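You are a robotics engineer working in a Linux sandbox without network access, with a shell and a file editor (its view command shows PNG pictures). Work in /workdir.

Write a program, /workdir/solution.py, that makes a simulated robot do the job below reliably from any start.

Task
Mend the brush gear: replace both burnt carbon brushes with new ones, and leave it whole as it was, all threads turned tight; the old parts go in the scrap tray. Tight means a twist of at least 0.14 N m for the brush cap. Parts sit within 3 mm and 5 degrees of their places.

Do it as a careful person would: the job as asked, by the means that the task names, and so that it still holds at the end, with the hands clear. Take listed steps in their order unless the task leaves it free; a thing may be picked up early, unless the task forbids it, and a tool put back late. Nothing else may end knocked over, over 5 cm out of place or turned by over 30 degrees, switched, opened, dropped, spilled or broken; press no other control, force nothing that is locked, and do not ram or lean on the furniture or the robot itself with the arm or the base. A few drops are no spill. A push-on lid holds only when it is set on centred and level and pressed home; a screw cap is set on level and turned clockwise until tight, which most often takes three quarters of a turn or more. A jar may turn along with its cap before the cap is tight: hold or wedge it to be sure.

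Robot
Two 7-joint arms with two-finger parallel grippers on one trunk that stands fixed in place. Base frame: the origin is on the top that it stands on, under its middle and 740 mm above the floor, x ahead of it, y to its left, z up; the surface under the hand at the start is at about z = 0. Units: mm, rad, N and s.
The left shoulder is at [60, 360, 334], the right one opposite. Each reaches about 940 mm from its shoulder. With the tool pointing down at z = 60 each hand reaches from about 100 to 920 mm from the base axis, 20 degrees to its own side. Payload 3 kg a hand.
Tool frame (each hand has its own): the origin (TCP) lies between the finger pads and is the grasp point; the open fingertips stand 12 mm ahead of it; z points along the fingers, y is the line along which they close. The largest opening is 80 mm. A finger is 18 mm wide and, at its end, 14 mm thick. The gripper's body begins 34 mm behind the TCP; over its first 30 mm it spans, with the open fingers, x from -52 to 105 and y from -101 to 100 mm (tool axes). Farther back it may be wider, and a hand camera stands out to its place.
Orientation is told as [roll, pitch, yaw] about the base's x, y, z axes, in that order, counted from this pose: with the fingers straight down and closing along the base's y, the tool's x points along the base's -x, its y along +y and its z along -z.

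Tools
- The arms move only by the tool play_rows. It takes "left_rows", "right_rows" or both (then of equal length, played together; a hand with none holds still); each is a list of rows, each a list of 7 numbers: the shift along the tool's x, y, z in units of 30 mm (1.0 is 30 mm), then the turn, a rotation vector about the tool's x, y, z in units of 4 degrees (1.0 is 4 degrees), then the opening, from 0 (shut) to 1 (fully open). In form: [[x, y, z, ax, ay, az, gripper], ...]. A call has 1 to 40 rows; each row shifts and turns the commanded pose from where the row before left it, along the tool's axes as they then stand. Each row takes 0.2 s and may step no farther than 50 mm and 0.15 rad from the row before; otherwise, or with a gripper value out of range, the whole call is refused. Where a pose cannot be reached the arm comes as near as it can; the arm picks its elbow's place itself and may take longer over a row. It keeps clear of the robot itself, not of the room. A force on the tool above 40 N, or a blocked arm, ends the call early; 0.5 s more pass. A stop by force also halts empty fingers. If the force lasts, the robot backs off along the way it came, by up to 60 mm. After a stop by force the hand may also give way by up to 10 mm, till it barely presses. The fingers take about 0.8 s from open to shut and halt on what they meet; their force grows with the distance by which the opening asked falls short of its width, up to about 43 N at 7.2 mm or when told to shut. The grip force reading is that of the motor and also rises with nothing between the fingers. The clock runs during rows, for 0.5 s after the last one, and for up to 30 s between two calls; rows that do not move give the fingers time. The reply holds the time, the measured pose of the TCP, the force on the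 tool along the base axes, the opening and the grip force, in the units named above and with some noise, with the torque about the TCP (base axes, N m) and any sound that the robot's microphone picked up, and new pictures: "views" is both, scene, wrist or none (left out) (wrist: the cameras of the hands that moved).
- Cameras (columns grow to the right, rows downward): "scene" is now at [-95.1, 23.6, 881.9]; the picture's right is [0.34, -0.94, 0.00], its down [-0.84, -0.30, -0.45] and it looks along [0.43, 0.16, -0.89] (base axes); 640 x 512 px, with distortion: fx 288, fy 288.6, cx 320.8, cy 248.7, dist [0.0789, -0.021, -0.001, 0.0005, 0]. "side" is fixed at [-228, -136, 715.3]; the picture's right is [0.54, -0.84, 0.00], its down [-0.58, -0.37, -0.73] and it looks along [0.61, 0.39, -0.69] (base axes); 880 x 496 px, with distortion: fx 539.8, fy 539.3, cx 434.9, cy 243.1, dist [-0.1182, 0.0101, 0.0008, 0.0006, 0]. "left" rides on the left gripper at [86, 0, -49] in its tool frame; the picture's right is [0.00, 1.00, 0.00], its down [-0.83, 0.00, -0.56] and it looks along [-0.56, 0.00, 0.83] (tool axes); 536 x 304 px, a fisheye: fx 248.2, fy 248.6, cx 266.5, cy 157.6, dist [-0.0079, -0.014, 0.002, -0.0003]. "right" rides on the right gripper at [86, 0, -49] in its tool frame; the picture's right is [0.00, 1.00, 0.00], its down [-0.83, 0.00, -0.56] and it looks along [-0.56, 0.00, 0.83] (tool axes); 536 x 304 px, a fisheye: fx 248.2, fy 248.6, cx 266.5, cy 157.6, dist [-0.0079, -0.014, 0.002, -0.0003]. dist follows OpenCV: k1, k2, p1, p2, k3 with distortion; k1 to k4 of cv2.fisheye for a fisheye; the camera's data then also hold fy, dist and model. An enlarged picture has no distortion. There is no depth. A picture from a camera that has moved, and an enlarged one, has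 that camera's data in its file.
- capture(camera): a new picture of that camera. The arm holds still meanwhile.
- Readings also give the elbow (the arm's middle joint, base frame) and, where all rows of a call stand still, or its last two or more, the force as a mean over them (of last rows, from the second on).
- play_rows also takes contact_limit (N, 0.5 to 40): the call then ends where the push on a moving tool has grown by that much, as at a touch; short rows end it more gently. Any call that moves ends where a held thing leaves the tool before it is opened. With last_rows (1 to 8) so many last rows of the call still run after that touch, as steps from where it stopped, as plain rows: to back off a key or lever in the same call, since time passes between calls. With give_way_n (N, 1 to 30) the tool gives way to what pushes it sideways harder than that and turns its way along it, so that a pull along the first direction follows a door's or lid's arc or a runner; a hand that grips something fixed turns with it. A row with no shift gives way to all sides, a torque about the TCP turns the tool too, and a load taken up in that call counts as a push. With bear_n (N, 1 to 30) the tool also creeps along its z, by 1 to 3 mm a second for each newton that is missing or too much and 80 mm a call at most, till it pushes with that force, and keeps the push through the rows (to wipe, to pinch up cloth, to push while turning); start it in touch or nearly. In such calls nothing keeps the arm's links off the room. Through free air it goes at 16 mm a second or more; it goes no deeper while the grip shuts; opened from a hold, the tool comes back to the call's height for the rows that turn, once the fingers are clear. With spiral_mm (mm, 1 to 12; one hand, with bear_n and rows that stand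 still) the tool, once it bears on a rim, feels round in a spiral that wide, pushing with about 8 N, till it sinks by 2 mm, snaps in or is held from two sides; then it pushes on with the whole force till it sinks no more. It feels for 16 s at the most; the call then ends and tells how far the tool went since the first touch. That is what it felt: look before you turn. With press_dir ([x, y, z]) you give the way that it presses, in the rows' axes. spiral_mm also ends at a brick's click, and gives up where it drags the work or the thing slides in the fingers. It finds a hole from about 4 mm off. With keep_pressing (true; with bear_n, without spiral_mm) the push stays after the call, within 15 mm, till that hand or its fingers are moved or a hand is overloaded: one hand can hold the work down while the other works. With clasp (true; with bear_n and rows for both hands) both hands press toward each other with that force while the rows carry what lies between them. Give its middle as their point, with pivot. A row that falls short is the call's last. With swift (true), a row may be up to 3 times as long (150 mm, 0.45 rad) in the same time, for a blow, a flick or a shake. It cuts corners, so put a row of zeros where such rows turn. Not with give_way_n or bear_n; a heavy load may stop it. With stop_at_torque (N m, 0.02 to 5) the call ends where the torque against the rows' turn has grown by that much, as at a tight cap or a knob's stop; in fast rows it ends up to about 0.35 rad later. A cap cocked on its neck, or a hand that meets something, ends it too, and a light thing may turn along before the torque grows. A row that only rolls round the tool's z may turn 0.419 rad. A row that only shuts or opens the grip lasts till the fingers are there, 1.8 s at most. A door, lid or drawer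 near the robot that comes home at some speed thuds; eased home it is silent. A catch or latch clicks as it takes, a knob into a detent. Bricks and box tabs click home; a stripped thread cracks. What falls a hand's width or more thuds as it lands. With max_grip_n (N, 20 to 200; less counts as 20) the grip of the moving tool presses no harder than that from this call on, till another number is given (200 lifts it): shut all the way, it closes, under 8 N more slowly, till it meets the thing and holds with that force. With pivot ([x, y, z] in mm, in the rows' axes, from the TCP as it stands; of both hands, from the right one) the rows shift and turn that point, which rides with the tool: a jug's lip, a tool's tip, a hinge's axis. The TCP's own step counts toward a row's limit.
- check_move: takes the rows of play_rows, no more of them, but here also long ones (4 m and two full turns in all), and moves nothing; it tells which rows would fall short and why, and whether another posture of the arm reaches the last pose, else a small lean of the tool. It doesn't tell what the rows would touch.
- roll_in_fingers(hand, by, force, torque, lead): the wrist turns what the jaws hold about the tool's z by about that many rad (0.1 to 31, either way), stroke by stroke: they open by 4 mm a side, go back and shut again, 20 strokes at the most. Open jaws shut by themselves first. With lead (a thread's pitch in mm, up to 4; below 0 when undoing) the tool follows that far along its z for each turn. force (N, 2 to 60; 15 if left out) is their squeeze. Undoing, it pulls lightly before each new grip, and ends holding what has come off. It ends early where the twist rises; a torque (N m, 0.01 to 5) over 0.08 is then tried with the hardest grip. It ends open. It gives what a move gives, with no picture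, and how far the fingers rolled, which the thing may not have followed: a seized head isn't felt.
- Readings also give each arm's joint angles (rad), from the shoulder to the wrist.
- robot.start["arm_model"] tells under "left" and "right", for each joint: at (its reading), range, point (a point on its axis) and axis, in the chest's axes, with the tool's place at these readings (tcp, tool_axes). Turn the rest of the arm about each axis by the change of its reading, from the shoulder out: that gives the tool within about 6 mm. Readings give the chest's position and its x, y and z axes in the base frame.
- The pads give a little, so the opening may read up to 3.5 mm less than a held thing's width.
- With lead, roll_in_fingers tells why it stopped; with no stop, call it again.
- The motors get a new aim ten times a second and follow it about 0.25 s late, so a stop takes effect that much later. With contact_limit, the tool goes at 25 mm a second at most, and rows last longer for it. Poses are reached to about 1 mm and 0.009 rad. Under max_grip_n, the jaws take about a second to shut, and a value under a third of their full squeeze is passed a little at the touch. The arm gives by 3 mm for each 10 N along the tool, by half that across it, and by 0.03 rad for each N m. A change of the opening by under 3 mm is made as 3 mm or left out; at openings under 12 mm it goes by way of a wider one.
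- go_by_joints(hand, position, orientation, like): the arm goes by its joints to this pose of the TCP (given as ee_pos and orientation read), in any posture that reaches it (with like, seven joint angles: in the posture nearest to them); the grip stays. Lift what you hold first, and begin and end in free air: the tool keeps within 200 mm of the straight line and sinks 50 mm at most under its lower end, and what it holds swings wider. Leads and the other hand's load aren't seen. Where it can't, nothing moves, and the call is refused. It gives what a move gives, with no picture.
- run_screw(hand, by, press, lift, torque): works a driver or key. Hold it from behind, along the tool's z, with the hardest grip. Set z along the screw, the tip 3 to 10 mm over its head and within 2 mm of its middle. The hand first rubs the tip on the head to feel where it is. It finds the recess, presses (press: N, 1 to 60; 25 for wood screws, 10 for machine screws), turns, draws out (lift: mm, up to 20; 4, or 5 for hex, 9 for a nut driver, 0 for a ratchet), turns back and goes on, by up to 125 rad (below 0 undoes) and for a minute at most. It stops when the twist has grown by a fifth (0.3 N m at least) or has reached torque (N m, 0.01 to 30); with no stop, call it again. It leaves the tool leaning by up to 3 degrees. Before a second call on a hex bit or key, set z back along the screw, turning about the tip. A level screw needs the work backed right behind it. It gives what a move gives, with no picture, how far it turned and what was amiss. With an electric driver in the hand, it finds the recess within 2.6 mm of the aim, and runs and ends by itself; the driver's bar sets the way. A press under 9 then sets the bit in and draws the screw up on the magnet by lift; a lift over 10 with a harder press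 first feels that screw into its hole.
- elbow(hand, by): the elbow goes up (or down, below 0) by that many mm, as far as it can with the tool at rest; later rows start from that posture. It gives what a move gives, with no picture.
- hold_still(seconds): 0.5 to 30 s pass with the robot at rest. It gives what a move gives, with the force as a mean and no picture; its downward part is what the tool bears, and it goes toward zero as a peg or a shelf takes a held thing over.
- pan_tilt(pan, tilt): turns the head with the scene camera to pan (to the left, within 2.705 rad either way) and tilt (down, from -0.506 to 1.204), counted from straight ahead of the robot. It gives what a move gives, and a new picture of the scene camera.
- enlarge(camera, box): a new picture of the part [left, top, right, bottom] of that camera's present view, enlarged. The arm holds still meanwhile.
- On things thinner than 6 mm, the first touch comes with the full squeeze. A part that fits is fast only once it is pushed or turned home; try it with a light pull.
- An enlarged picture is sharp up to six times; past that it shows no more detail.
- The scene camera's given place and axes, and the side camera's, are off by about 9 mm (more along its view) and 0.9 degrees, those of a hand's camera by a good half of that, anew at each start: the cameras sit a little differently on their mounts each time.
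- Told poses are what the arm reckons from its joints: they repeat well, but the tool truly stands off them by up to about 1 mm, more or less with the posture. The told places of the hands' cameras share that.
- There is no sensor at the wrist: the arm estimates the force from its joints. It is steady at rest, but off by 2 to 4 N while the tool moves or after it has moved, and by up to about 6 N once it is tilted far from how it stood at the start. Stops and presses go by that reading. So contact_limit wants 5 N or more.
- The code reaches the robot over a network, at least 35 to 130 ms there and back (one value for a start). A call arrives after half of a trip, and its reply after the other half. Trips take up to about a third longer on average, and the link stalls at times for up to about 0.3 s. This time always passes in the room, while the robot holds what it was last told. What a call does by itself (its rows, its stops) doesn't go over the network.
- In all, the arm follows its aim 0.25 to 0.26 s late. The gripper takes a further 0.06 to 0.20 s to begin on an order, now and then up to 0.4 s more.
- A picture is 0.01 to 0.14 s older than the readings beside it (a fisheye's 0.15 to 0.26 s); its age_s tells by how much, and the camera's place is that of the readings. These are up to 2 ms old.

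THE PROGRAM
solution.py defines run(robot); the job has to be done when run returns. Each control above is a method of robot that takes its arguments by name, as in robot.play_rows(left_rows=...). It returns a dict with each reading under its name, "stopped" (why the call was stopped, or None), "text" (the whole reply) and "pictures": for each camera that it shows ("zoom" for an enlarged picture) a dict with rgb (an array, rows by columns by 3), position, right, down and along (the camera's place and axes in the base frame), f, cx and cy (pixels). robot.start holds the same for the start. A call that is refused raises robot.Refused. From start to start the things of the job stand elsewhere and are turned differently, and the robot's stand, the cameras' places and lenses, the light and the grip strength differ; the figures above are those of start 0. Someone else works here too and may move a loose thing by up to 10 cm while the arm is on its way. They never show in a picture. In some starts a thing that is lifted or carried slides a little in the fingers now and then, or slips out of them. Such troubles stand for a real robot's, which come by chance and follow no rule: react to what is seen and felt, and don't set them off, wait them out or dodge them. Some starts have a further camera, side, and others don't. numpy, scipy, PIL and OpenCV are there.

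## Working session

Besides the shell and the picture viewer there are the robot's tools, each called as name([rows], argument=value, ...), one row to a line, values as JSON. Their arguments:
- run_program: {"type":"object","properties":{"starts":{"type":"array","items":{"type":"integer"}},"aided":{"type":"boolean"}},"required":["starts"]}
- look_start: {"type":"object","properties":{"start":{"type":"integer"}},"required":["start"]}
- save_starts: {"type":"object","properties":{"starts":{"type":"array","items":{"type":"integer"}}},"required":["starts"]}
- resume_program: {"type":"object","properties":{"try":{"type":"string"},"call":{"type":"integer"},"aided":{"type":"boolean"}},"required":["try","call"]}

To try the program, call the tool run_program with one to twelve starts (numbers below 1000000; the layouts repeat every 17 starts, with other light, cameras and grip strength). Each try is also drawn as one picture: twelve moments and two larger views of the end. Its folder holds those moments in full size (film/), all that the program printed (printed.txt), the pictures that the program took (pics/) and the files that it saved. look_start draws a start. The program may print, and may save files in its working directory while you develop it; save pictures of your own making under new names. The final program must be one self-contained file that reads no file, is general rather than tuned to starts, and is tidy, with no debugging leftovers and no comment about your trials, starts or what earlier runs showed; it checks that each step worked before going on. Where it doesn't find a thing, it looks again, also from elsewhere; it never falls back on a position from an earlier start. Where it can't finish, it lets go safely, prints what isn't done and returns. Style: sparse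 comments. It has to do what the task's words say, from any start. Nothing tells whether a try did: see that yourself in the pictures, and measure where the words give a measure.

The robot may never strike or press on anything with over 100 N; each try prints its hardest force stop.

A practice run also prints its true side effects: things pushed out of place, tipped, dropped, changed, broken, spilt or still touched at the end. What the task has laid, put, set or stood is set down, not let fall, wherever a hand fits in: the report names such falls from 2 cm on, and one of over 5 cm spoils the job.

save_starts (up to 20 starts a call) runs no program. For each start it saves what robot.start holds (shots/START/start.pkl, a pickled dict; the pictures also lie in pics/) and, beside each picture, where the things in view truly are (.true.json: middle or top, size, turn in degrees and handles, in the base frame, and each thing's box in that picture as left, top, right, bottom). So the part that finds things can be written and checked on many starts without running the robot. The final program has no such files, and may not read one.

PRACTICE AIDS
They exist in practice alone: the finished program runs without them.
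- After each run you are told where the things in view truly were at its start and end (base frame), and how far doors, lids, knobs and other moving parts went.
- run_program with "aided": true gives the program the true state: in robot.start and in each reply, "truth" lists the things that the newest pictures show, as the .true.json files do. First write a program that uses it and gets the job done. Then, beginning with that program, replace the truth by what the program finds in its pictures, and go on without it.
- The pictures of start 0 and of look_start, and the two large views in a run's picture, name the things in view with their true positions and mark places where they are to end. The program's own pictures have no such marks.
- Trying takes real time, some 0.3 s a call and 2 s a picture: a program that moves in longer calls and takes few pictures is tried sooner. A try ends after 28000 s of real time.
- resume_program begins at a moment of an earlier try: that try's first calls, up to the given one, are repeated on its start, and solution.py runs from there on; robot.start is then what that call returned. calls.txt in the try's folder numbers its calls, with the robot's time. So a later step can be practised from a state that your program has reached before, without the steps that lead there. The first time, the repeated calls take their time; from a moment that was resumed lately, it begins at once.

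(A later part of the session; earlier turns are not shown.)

View /workdir/tmp/a.png

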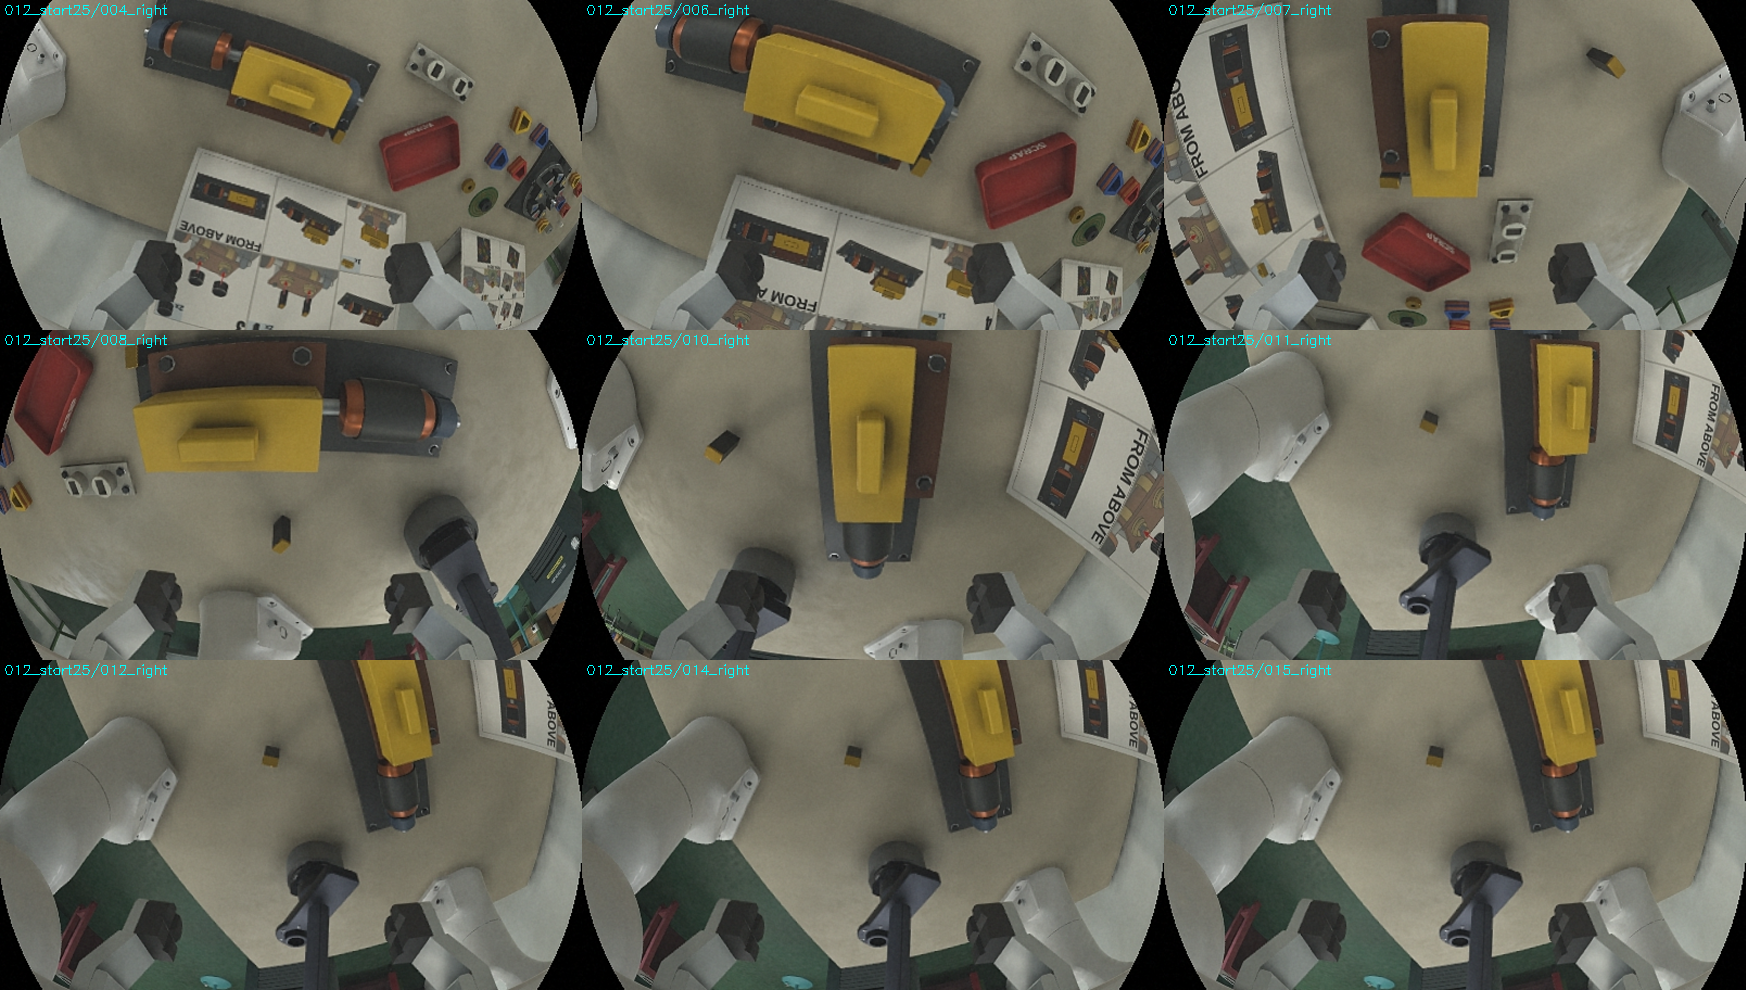

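```bash
cd /workdir; ls; ls dev; cat dev/geo.py; cat dev/coarse.py; cat dev/base.py
```

```text
dev
pics
runs
shots
solution.py
start0
tmp
base.py
coarse.py
e1.py
e10.py
e2.py
e3.py
e4.py
e5.py
e6.py
e7.py
e8.py
e9.py
geo.py
mont.py
t1.py
import math

import cv2
import numpy as np
from scipy.spatial.transform import Rotation

UP = np.array([0.0, 0.0, 1.0])
DOWN0 = np.diag([-1.0, 1.0, -1.0])
rad = math.radians


def rotvec(v):
    return cv2.Rodrigues(np.asarray(v, float))[0]


def rot_z(a):
    return rotvec([0, 0, a])


def vec(*xyz):
    return np.array(xyz, float)


def wrap(a, period=2 * math.pi):
    return (a + period / 2) % period - period / 2


class Pose:
    def __init__(self, p, R):
        self.p, self.R = np.array(p, float), np.array(R, float)

    def __call__(self, pts):
        return np.asarray(pts, float) @ self.R.T + self.p

    def __mul__(self, other):
        return Pose(self(other.p), self.R @ other.R)

    def local(self, pts):
        return (np.asarray(pts, float) - self.p) @ self.R

    def inv(self):
        return Pose(-self.R.T @ self.p, self.R.T)

    def moved(self, shift):
        return Pose(self.p + shift, self.R)

    @property
    def yaw(self):
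        return math.atan2(self.R[1, 0], self.R[0, 0])


def flat(x, y, z, yaw):
    return Pose((x, y, z), rot_z(yaw))


class View:
    """One picture with its lens and its place; `mount` holds the camera's own error."""

    def __init__(self, pic, mount=None):
        self.rgb = np.ascontiguousarray(pic["rgb"])
        self.h, self.w = self.rgb.shape[:2]
        self.told = Pose(pic["position"], np.column_stack([pic["right"], pic["down"], pic["along"]]))
        self.told.R = Rotation.from_matrix(self.told.R).as_matrix()
        self.f = vec(pic["f"], pic.get("fy", pic["f"]))
        self.c = vec(pic["cx"], pic["cy"])
        self.dist = pic.get("dist")
        self.fisheye = pic.get("model") == "fisheye"
        self.mount = np.zeros(6) if mount is None else mount

    @property
    def pose(self):
        return self.told * Pose(self.mount[:3], rotvec(self.mount[3:]))

    def project(self, pts, pose=None):
        q = (pose or self.pose).local(pts)
        if self.fisheye:
            r = np.hypot(q[..., 0], q[..., 1]) + 1e-9
            t = np.minimum(np.arctan2(r, q[..., 2]), 1.5)
            t2, k = t * t, self.dist
            xy = q[..., :2] * (t * (1 + t2 * (k[0] + t2 * (k[1] + t2 * (k[2] + t2 * k[3])))) / r)[..., None]
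        else:
            xy = q[..., :2] / np.maximum(q[..., 2:], 1e-3)
            if self.dist is not None:
                k1, k2, p1, p2, k3 = self.dist
                x, y = xy[..., 0], xy[..., 1]
                r2 = np.minimum(x * x + y * y, 2.6)
                g = 1 + r2 * (k1 + r2 * (k2 + r2 * k3))
                xy = np.stack([x * g + 2 * p1 * x * y + p2 * (r2 + 2 * x * x),
                               y * g + p1 * (r2 + 2 * y * y) + 2 * p2 * x * y], -1)
        return np.clip(xy * self.f + self.c, -1e4, 1e4)

    def inside(self, px, margin=2):
        ok = (px[..., 0] >= margin) & (px[..., 0] <= self.w - 1 - margin)
        ok &= (px[..., 1] >= margin) & (px[..., 1] <= self.h - 1 - margin)
        if self.fisheye:
            ok &= np.linalg.norm(px - self.c, axis=-1) < 0.48 * self.w - margin
        return ok


def sample(img, px):
    shape = px.shape[:-1]
    m = px.reshape(-1, 2).astype(np.float32)
    pad = -len(m) % 1024
    m = np.vstack([m, np.zeros((pad, 2), np.float32)]).reshape(-1, 1024, 2)
    out = cv2.remap(img, m, None, cv2.INTER_LINEAR, borderMode=cv2.BORDER_REPLICATE)
    out = out.reshape(-1, *img.shape[2:])
    return out[:len(out) - pad].reshape(*shape, *img.shape[2:])


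def grid(x0, x1, y0, y1, step, z):
    x, y = np.meshgrid(np.arange(x0, x1, step), np.arange(y0, y1, step), indexing="ij")
    return np.stack([x, y, np.full(x.shape, z)], -1).astype(float)
def yellowness(rgb):
    r, g, b = np.moveaxis(rgb.astype(np.float32) + 4, -1, 0)
    return np.clip((np.log(g / b) - 0.45) / 0.3, 0, 1) * np.clip((0.55 - np.log(r / g)) / 0.15, 0, 1) * (r > g * 0.9)


def spot_gear(view):
    """Rough pose of the gear from its guard: x points away from the rotor."""
    cell = 4
    pts = grid(0, 900, -500, 700, cell, 112)
    px = view.project(pts)
    yellow = sample(yellowness(view.rgb).astype(np.float32), px) * view.inside(px)
    k = grid(-96, 97, -96, 97, cell, 0)
    best = (0, None, None)
    for a in np.arange(0, math.pi, rad(5)):
        q = np.abs(k @ rot_z(a))
        core = (q[..., 0] < 58) & (q[..., 1] < 24)
        ring = (q[..., 0] < 90) & (q[..., 1] < 56) & ~((q[..., 0] < 68) & (q[..., 1] < 32))
        score = cv2.filter2D(yellow.astype(np.float32), -1, (core / core.sum() - ring / ring.sum()).astype(np.float32))
        top = np.unravel_index(score.argmax(), score.shape)
        if score[top] > best[0]:
            best = (score[top], pts[top], a)
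    score, at, a = best
    if score < 0.6:
        return None
    grey = view.rgb.astype(np.float32).mean(-1)
    rotor = grid(-200, -120, -40, 41, 8, 10)
    poses = [flat(at[0], at[1], 0, a + turn) for turn in (0, math.pi)]
    return min(poses, key=lambda g: np.median(sample(grey, view.project(g(rotor)))))
import math, pickle
import numpy as np, cv2
from scipy.spatial.transform import Rotation as Rot

R0 = np.diag([-1.0, 1.0, -1.0])
def rz(a): return Rot.from_rotvec([0, 0, a]).as_matrix()
def ry(a): return Rot.from_rotvec([0, a, 0]).as_matrix()
def rx(a): return Rot.from_rotvec([a, 0, 0]).as_matrix()
def down(yaw, pitch=0.0, roll=0.0): return rz(yaw) @ ry(pitch) @ rx(roll) @ R0
D = math.radians
QUIET=False
np.set_printoptions(suppress=True, precision=3, linewidth=200)
def extra(rep):
    t = rep['text'].split('\n')
    return [l.replace('(the readings are from after the stop); the commanded pose is now the measured one','#') for l in t if not l.startswith(('left_', 'right_', 'chest', 'head', 'time', 'stops so far', 'right joints', 'left joints'))]

class Arm:
    def __init__(s, robot, side):
        s.r, s.side = robot, side
        s.take(robot.start); s.g = min(1, s.width / 80) if s.last[side+'_gripper_force']<5 else 0
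        s.sync()
    def sync(s): s.cp, s.cR = s.p, s.R
    def take(s, rep):
        s.last = rep
        s.p = np.array(rep[s.side + '_ee_pos'], float)
        s.R = Rot.from_euler('xyz', rep[s.side + '_orientation']).as_matrix() @ R0
        s.width = rep[s.side + '_width']; s.f = np.array(rep[s.side + '_force']); s.q = np.array(rep[s.side + '_joint angles'])
        s.tq = np.array(rep[s.side + '_wrist_torque'])
        return rep
    def rows(s, wps, step=40, astep=0.13):
        p, R = s.cp, s.cR; out = []
        for p1, R1 in wps:
            p1 = np.array(p1, float); R1 = R if R1 is None else R1
            rv = Rot.from_matrix(R.T @ R1).as_rotvec()
            n = max(1, math.ceil(np.linalg.norm(p1 - p) / step), math.ceil(np.linalg.norm(rv) / astep))
            d = (p1 - p) / n; dR = Rot.from_rotvec(rv / n).as_matrix()
            for i in range(n):
                out.append([*(R.T @ d / 30), *(rv / n / D(4)), s.g]); R = R @ dR
            p = p1
        return [[float(v) for v in r] for r in out]
    def play(s, rows, tag='', **k):
        for i in range(0, len(rows), 40):
            rep = s.take(s.r.play_rows(**{s.side + '_rows': rows[i:i + 40]}, **k))
            for r in rows[i:i+40]:
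                s.cp = s.cp + s.cR @ np.array(r[:3]) * 30; s.cR = s.cR @ Rot.from_rotvec(np.array(r[3:6]) * D(4)).as_matrix()
            if not QUIET or rep['stopped']: print(tag, 't', rep['time'], 'p', s.p, 'err', (s.p - s.cp).round(1), Rot.from_matrix(s.R @ s.cR.T).as_rotvec(), 'f', s.f, 'w', s.width, extra(rep))
            if rep['stopped'] or 'commanded pose is now' in rep['text']: s.sync(); break
        return rep
    def go(s, p, R=None, step=40, **k):
        return s.play(s.rows([(p, R)], step), 'go', **k)
    def grip(s, w, **k):
        s.g = w / 80
        return s.play([[0, 0, 0, 0, 0, 0, s.g]] * 1, 'grip', **k)
    def roll(s, a, dz=0, rate=0.3, **k):
        n = math.ceil(abs(a) / rate)
        return s.play([[0, 0, dz / n / 30, 0, 0, a / n / D(4), s.g]] * n, 'roll', **k)

def truth(rep, name):
    return [t for t in rep.get('truth', []) if t['name'] == name]
def show(rep, key='brush'):
    for t in rep.get('truth', []):
        if key in t['name'] and 'centre' in t: print('   ', t['name'], t['centre'], t['size'], t['yaw'], t['tilt'])
```

View /workdir/start0/pics/000_scene.png

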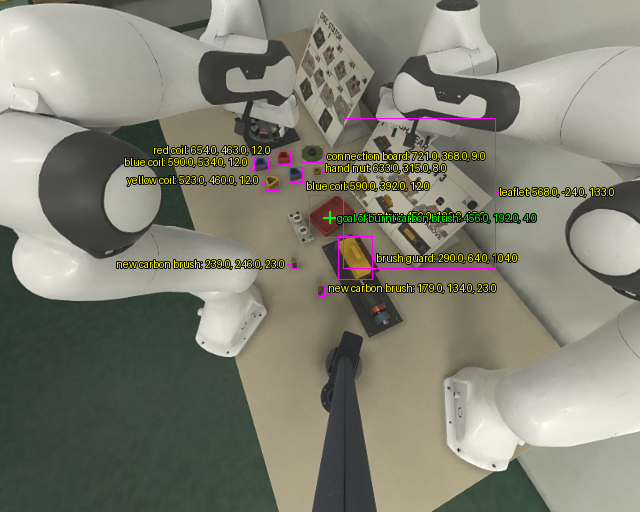

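```bash
cd /workdir; cat solution.py | tail -50; ls runs/012_start17/pics; cat dev/mont.py; cat runs/012_start17/pics/*zoom*.json | head -40; cat shots/0/pics/000_scene.true.json
```

```text
    pts = grid(0, 900, -500, 700, cell, 112)
    px = view.project(pts)
    yellow = sample(yellowness(view.rgb).astype(np.float32), px) * view.inside(px)
    k = grid(-96, 97, -96, 97, cell, 0)
    best = (0, None, None)
    for a in np.arange(0, math.pi, rad(5)):
        q = np.abs(k @ rot_z(a))
        core = (q[..., 0] < 58) & (q[..., 1] < 24)
        ring = (q[..., 0] < 90) & (q[..., 1] < 56) & ~((q[..., 0] < 68) & (q[..., 1] < 32))
        score = cv2.filter2D(yellow.astype(np.float32), -1, (core / core.sum() - ring / ring.sum()).astype(np.float32))
        top = np.unravel_index(score.argmax(), score.shape)
        if score[top] > best[0]:
            best = (score[top], pts[top], a)
    score, at, a = best
    if score < 0.6:
        return None
    grey = view.rgb.astype(np.float32).mean(-1)
    rotor = grid(-200, -120, -40, 41, 8, 10)
    poses = [flat(at[0], at[1], 0, a + turn) for turn in (0, math.pi)]
    return min(poses, key=lambda g: np.median(sample(grey, view.project(g(rotor)))))
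def run(robot):
    global QUIET
    QUIET=True
    L = Arm(robot, 'left'); A = Arm(robot, 'right')
    G = spot_gear(View(robot.start['pictures']['scene']))
    L.go([200, 760, 400], down(D(70)), step=50)
    v=View(robot.start['pictures']['scene'])
    px=v.project(np.array([[80,-100,0],[80,480,0],[560,480,0],[560,100,0],[400,-100,0.]]))
    box=[int(max(0,px[:,0].min())),int(max(0,px[:,1].min())),int(px[:,0].max()),int(px[:,1].max())]
    robot.enlarge(camera='scene', box=box)
    A.go([A.p[0]-60,A.p[1]+30,max(A.p[2],340)])
    def shot(u,vv,z,yaw,pitch=0):
        R=down(G.yaw+D(yaw),D(pitch))
        while True:
            dy=G.yaw+D(yaw)-shot.y
            if abs(dy)<2.5: break
            shot.y+=math.copysign(1.5,dy); A.go(A.cp,down(shot.y))
        shot.y=G.yaw+D(yaw)
        A.play(A.rows([(G([u,vv,z]),R)],45,.145)+[[0,0,0,0,0,0,1]],views='wrist')
        print(u,vv,z,yaw,pitch,(A.p-A.cp).round(1),A.q.round(2))
    shot.y=0
    shot(0,0,330,-70)
    shot(30,-20,215,-70)
    shot(20,0,215,0)
    shot(-30,20,215,90)
    shot(-10,0,215,180)
    shot(0,150,340,170)
    shot(0,150,340,90)
    shot(150,150,340,60)
    shot(150,100,340,-20)
000_left.json
000_left.png
000_right.json
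000_right.png
000_scene.json
000_scene.png
000_side.json
000_side.png
002_zoom.json
002_zoom.png
004_right.json
004_right.png
006_right.json
006_right.png
007_right.json
007_right.png
008_right.json
008_right.png
010_right.json
010_right.png
011_right.json
011_right.png
012_right.json
012_right.png
014_right.json
014_right.png
015_right.json
015_right.png
import sys,cv2,numpy as np
# mont.py out cols height files...
out,cols,h=sys.argv[1],int(sys.argv[2]),int(sys.argv[3])
ims=[]
for f in sys.argv[4:]:
    i=cv2.imread(f); s=h/i.shape[0]; i=cv2.resize(i,None,fx=s,fy=s,interpolation=cv2.INTER_CUBIC if s>1 else cv2.INTER_AREA)
    cv2.putText(i,'/'.join(f.split('/')[-3:]).replace('/pics','').replace('.png',''),(4,14),0,0.45,(255,255,0),1)
    ims.append(i[:h])
w=max(i.shape[1] for i in ims)
ims=[cv2.copyMakeBorder(i,0,h-i.shape[0],0,w-i.shape[1],0) for i in ims]
while len(ims)%cols: ims.append(np.zeros_like(ims[0]))
cv2.imwrite(out,np.vstack([np.hstack(ims[k:k+cols]) for k in range(0,len(ims),cols)]))
{"position": [-113.1, 38.3, 875.2], "right": [0.6321, -0.7749, 0.0], "down": [-0.7222, -0.5892, -0.3624], "along": [0.2808, 0.2291, -0.932], "f": 730.3, "cx": 234.1, "cy": 285.4, "age_s": 0.038}{"time_s": 0.0, "things": [{"name": "new carbon brush", "centre": [179.0, 134.0, 23.0], "size": [12.0, 20.0, 46.0], "yaw": -106.0, "tilt": 0, "foot_top_z": [0.0, 46.0], "box": [317, 285, 324, 296]}, {"name": "new carbon brush", "centre": [239.0, 246.0, 23.0], "size": [12.0, 20.0, 46.0], "yaw": 113.0, "tilt": 0, "foot_top_z": [0.0, 46.0], "box": [291, 257, 297, 268]}, {"name": "brush guard", "centre": [290.0, 64.0, 104.0], "size": [117.0, 47.0, 60.0], "yaw": -135.0, "tilt": 0, "foot_top_z": [74.0, 134.0], "box": [338, 236, 372, 279]}, {"name": "scrap", "top": [456.0, 192.0, 4.0], "size":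 [134.0, 94.0], "yaw": 151.0}, {"name": "leaflet", "centre": [568.0, -24.0, 133.0], "size": [420.0, 193.0, 265.0], "yaw": -127.0, "tilt": 0, "foot_top_z": [0.0, 265.0], "box": [343, 118, 495, 268]}, {"name": "yellow coil", "centre": [523.0, 460.0, 12.0], "size": [44.0, 51.0, 24.0], "yaw": -116.0, "tilt": 0, "foot_top_z": [0.0, 24.0], "box": [265, 175, 279, 190]}, {"name": "blue coil", "centre": [590.0, 392.0, 12.0], "size": [44.0, 51.0, 24.0], "yaw": -139.0, "tilt": 0, "foot_top_z": [0.0, 24.0], "box": [289, 167, 302, 182]}, {"name": "blue coil", "centre": [590.0, 534.0, 12.0], "size": [44.0, 51.0, 24.0], "yaw": -150.0, "tilt": 0, "foot_top_z": [0.0, 24.0], "box": [254, 157, 268, 171]}, {"name": "hand nut", "centre": [633.0, 315.0, 8.0], "size": [32.0, 32.0, 16.0], "yaw": -135.0, "tilt": 0, "foot_top_z": [0.0, 16.0], "box": [313, 167, 321, 175]}, {"name": "scrap tray", "centre": [456.0, 192.0, 15.0], "size": [140.0, 100.0, 30.0], "yaw": 151.0, "tilt": 0, "foot_top_z": [0.0, 30.0], "box": [309, 195, 355, 237]}, {"name": "red coil", "centre": [654.0, 463.0, 12.0], "size": [44.0, 51.0, 24.0], "yaw": -155.0, "tilt": 0, "foot_top_z": [0.0, 24.0], "box": [277, 151, 290, 164]}, {"name": "connection board", "centre": [721.0, 368.0, 9.0], "size": [90.0, 90.0, 18.0], "yaw": -135.0, "tilt": 0, "foot_top_z": [0.0, 18.0], "box": [301, 145, 323, 162]}]}
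```

```bash
cd /workdir; P=runs/012_start17/pics; python dev/mont.py tmp/m.png 3 304 $P/004_right.png $P/006_right.png $P/007_right.png $P/008_right.png $P/010_right.png $P/011_right.png $P/012_right.png $P/014_right.png $P/002_zoom.png; P=runs/012_start18/pics; python dev/mont.py tmp/m2.png 3 304 $P/004_right.png $P/006_right.png $P/007_right.png $P/008_right.png $P/010_right.png $P/002_zoom.png
```

```text
(no output)
```

View /workdir/tmp/m.png

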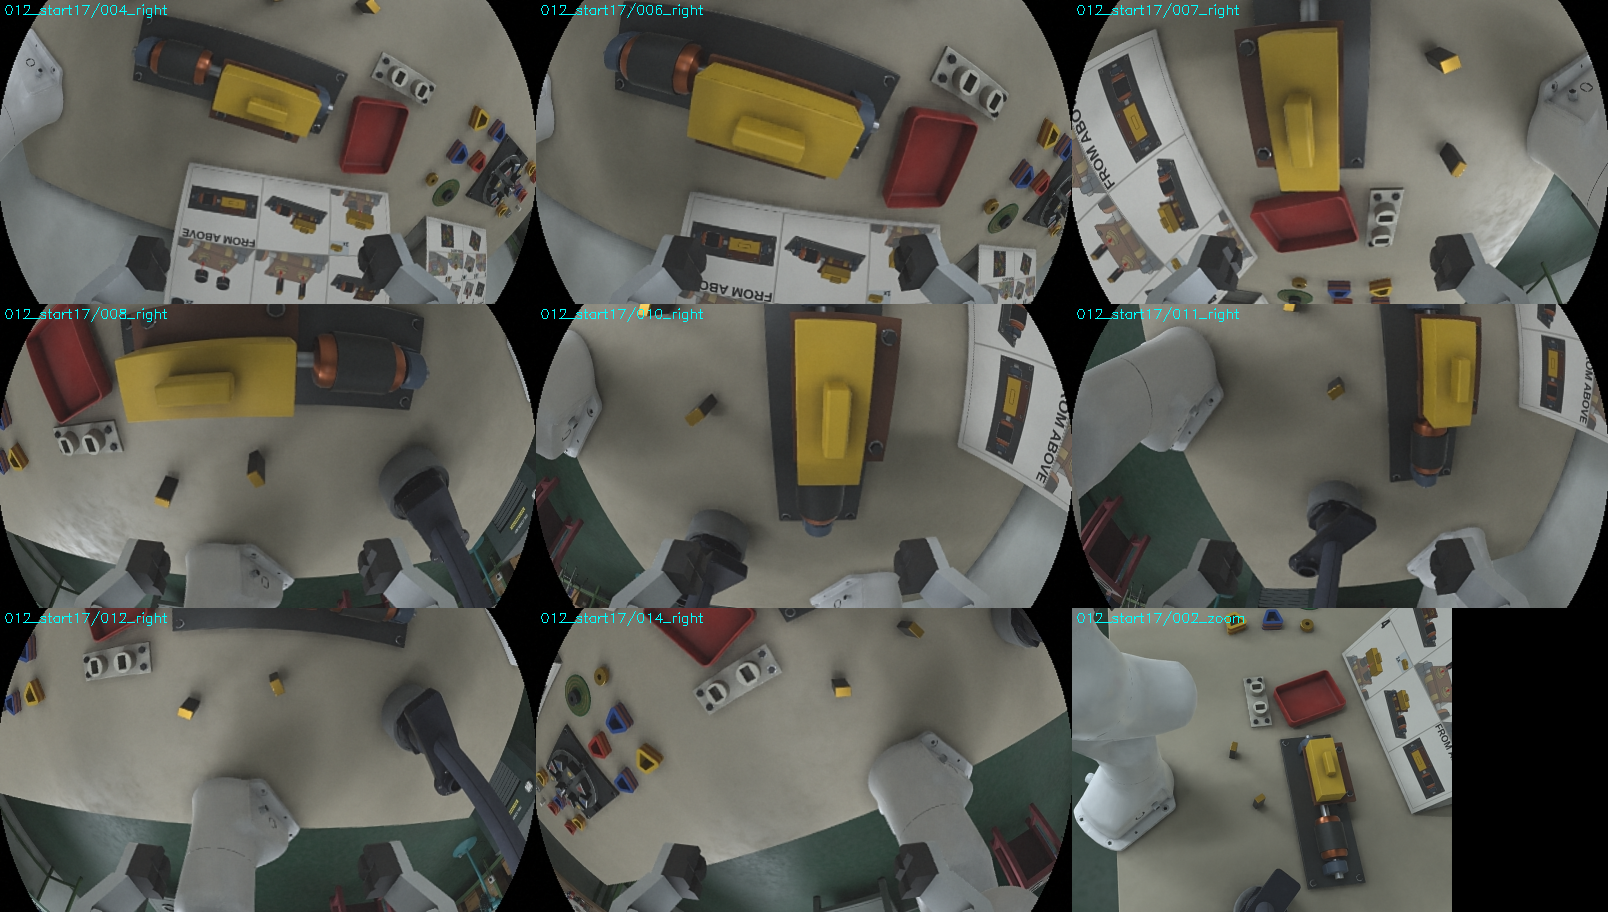

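```bash
cd /workdir; python dev/mont.py tmp/m.png 3 304 $(for s in 17 18 19 20 21 24 25 28 29 31 32 33; do ls runs/012_start$s/pics/*_right.png | sed -n 2p; done)
```

```text
(no output)
```

View /workdir/tmp/m.png

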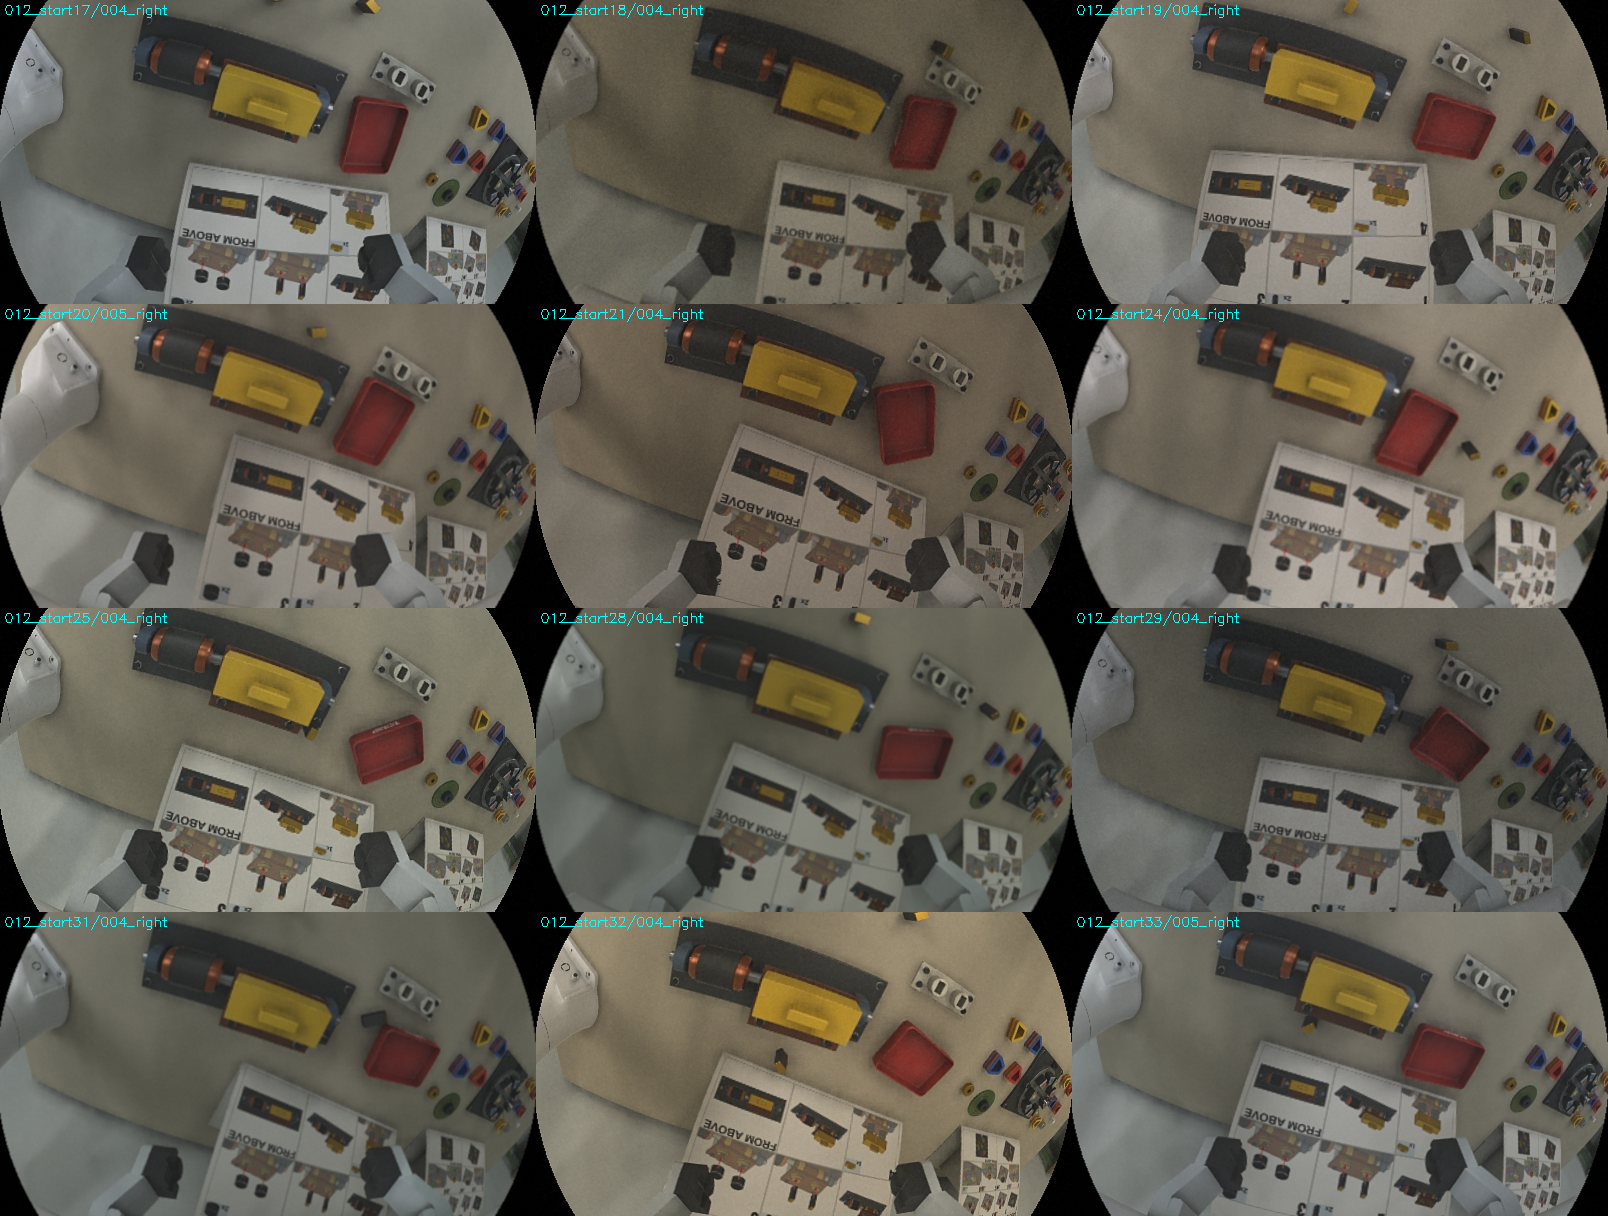

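```bash
cd /workdir; ls runs/003_start0/pics | grep png | tr '\n' ' '; echo; ls runs/006_start0/pics | grep png | tr '\n' ' '; echo; ls runs/009_start0/pics | grep png | tr '\n' ' '; echo; ls runs/011_start0/pics | grep png | tr '\n' ' '; ls runs; python dev/mont.py tmp/m.png 3 450 runs/003_start0/pics/037*.png runs/003_start0/pics/038*.png runs/009_start0/pics/{133,138,141,144}*.png runs/011_start0/pics/{204,206,237}*.png
```

```text
027_zoom.png 037_left.png 038_zoom.png 042_left.png 047_left.png 048_zoom.png 
099_right.png 100_zoom.png 106_right.png 120_right.png 121_zoom.png 122_zoom.png 
124_zoom.png 133_zoom.png 138_zoom.png 141_zoom.png 144_zoom.png 
179_right.png 204_zoom.png 206_zoom.png 237_zoom.png 002_start0
003_start0
004_start0
005_start0
006_start0
007_start13
007_start30
008_start0
008_start17
009_start0
010_start0
011_start0
012_start17
012_start18
012_start19
012_start20
012_start21
012_start24
012_start25
012_start28
012_start29
012_start31
012_start32
012_start33
```

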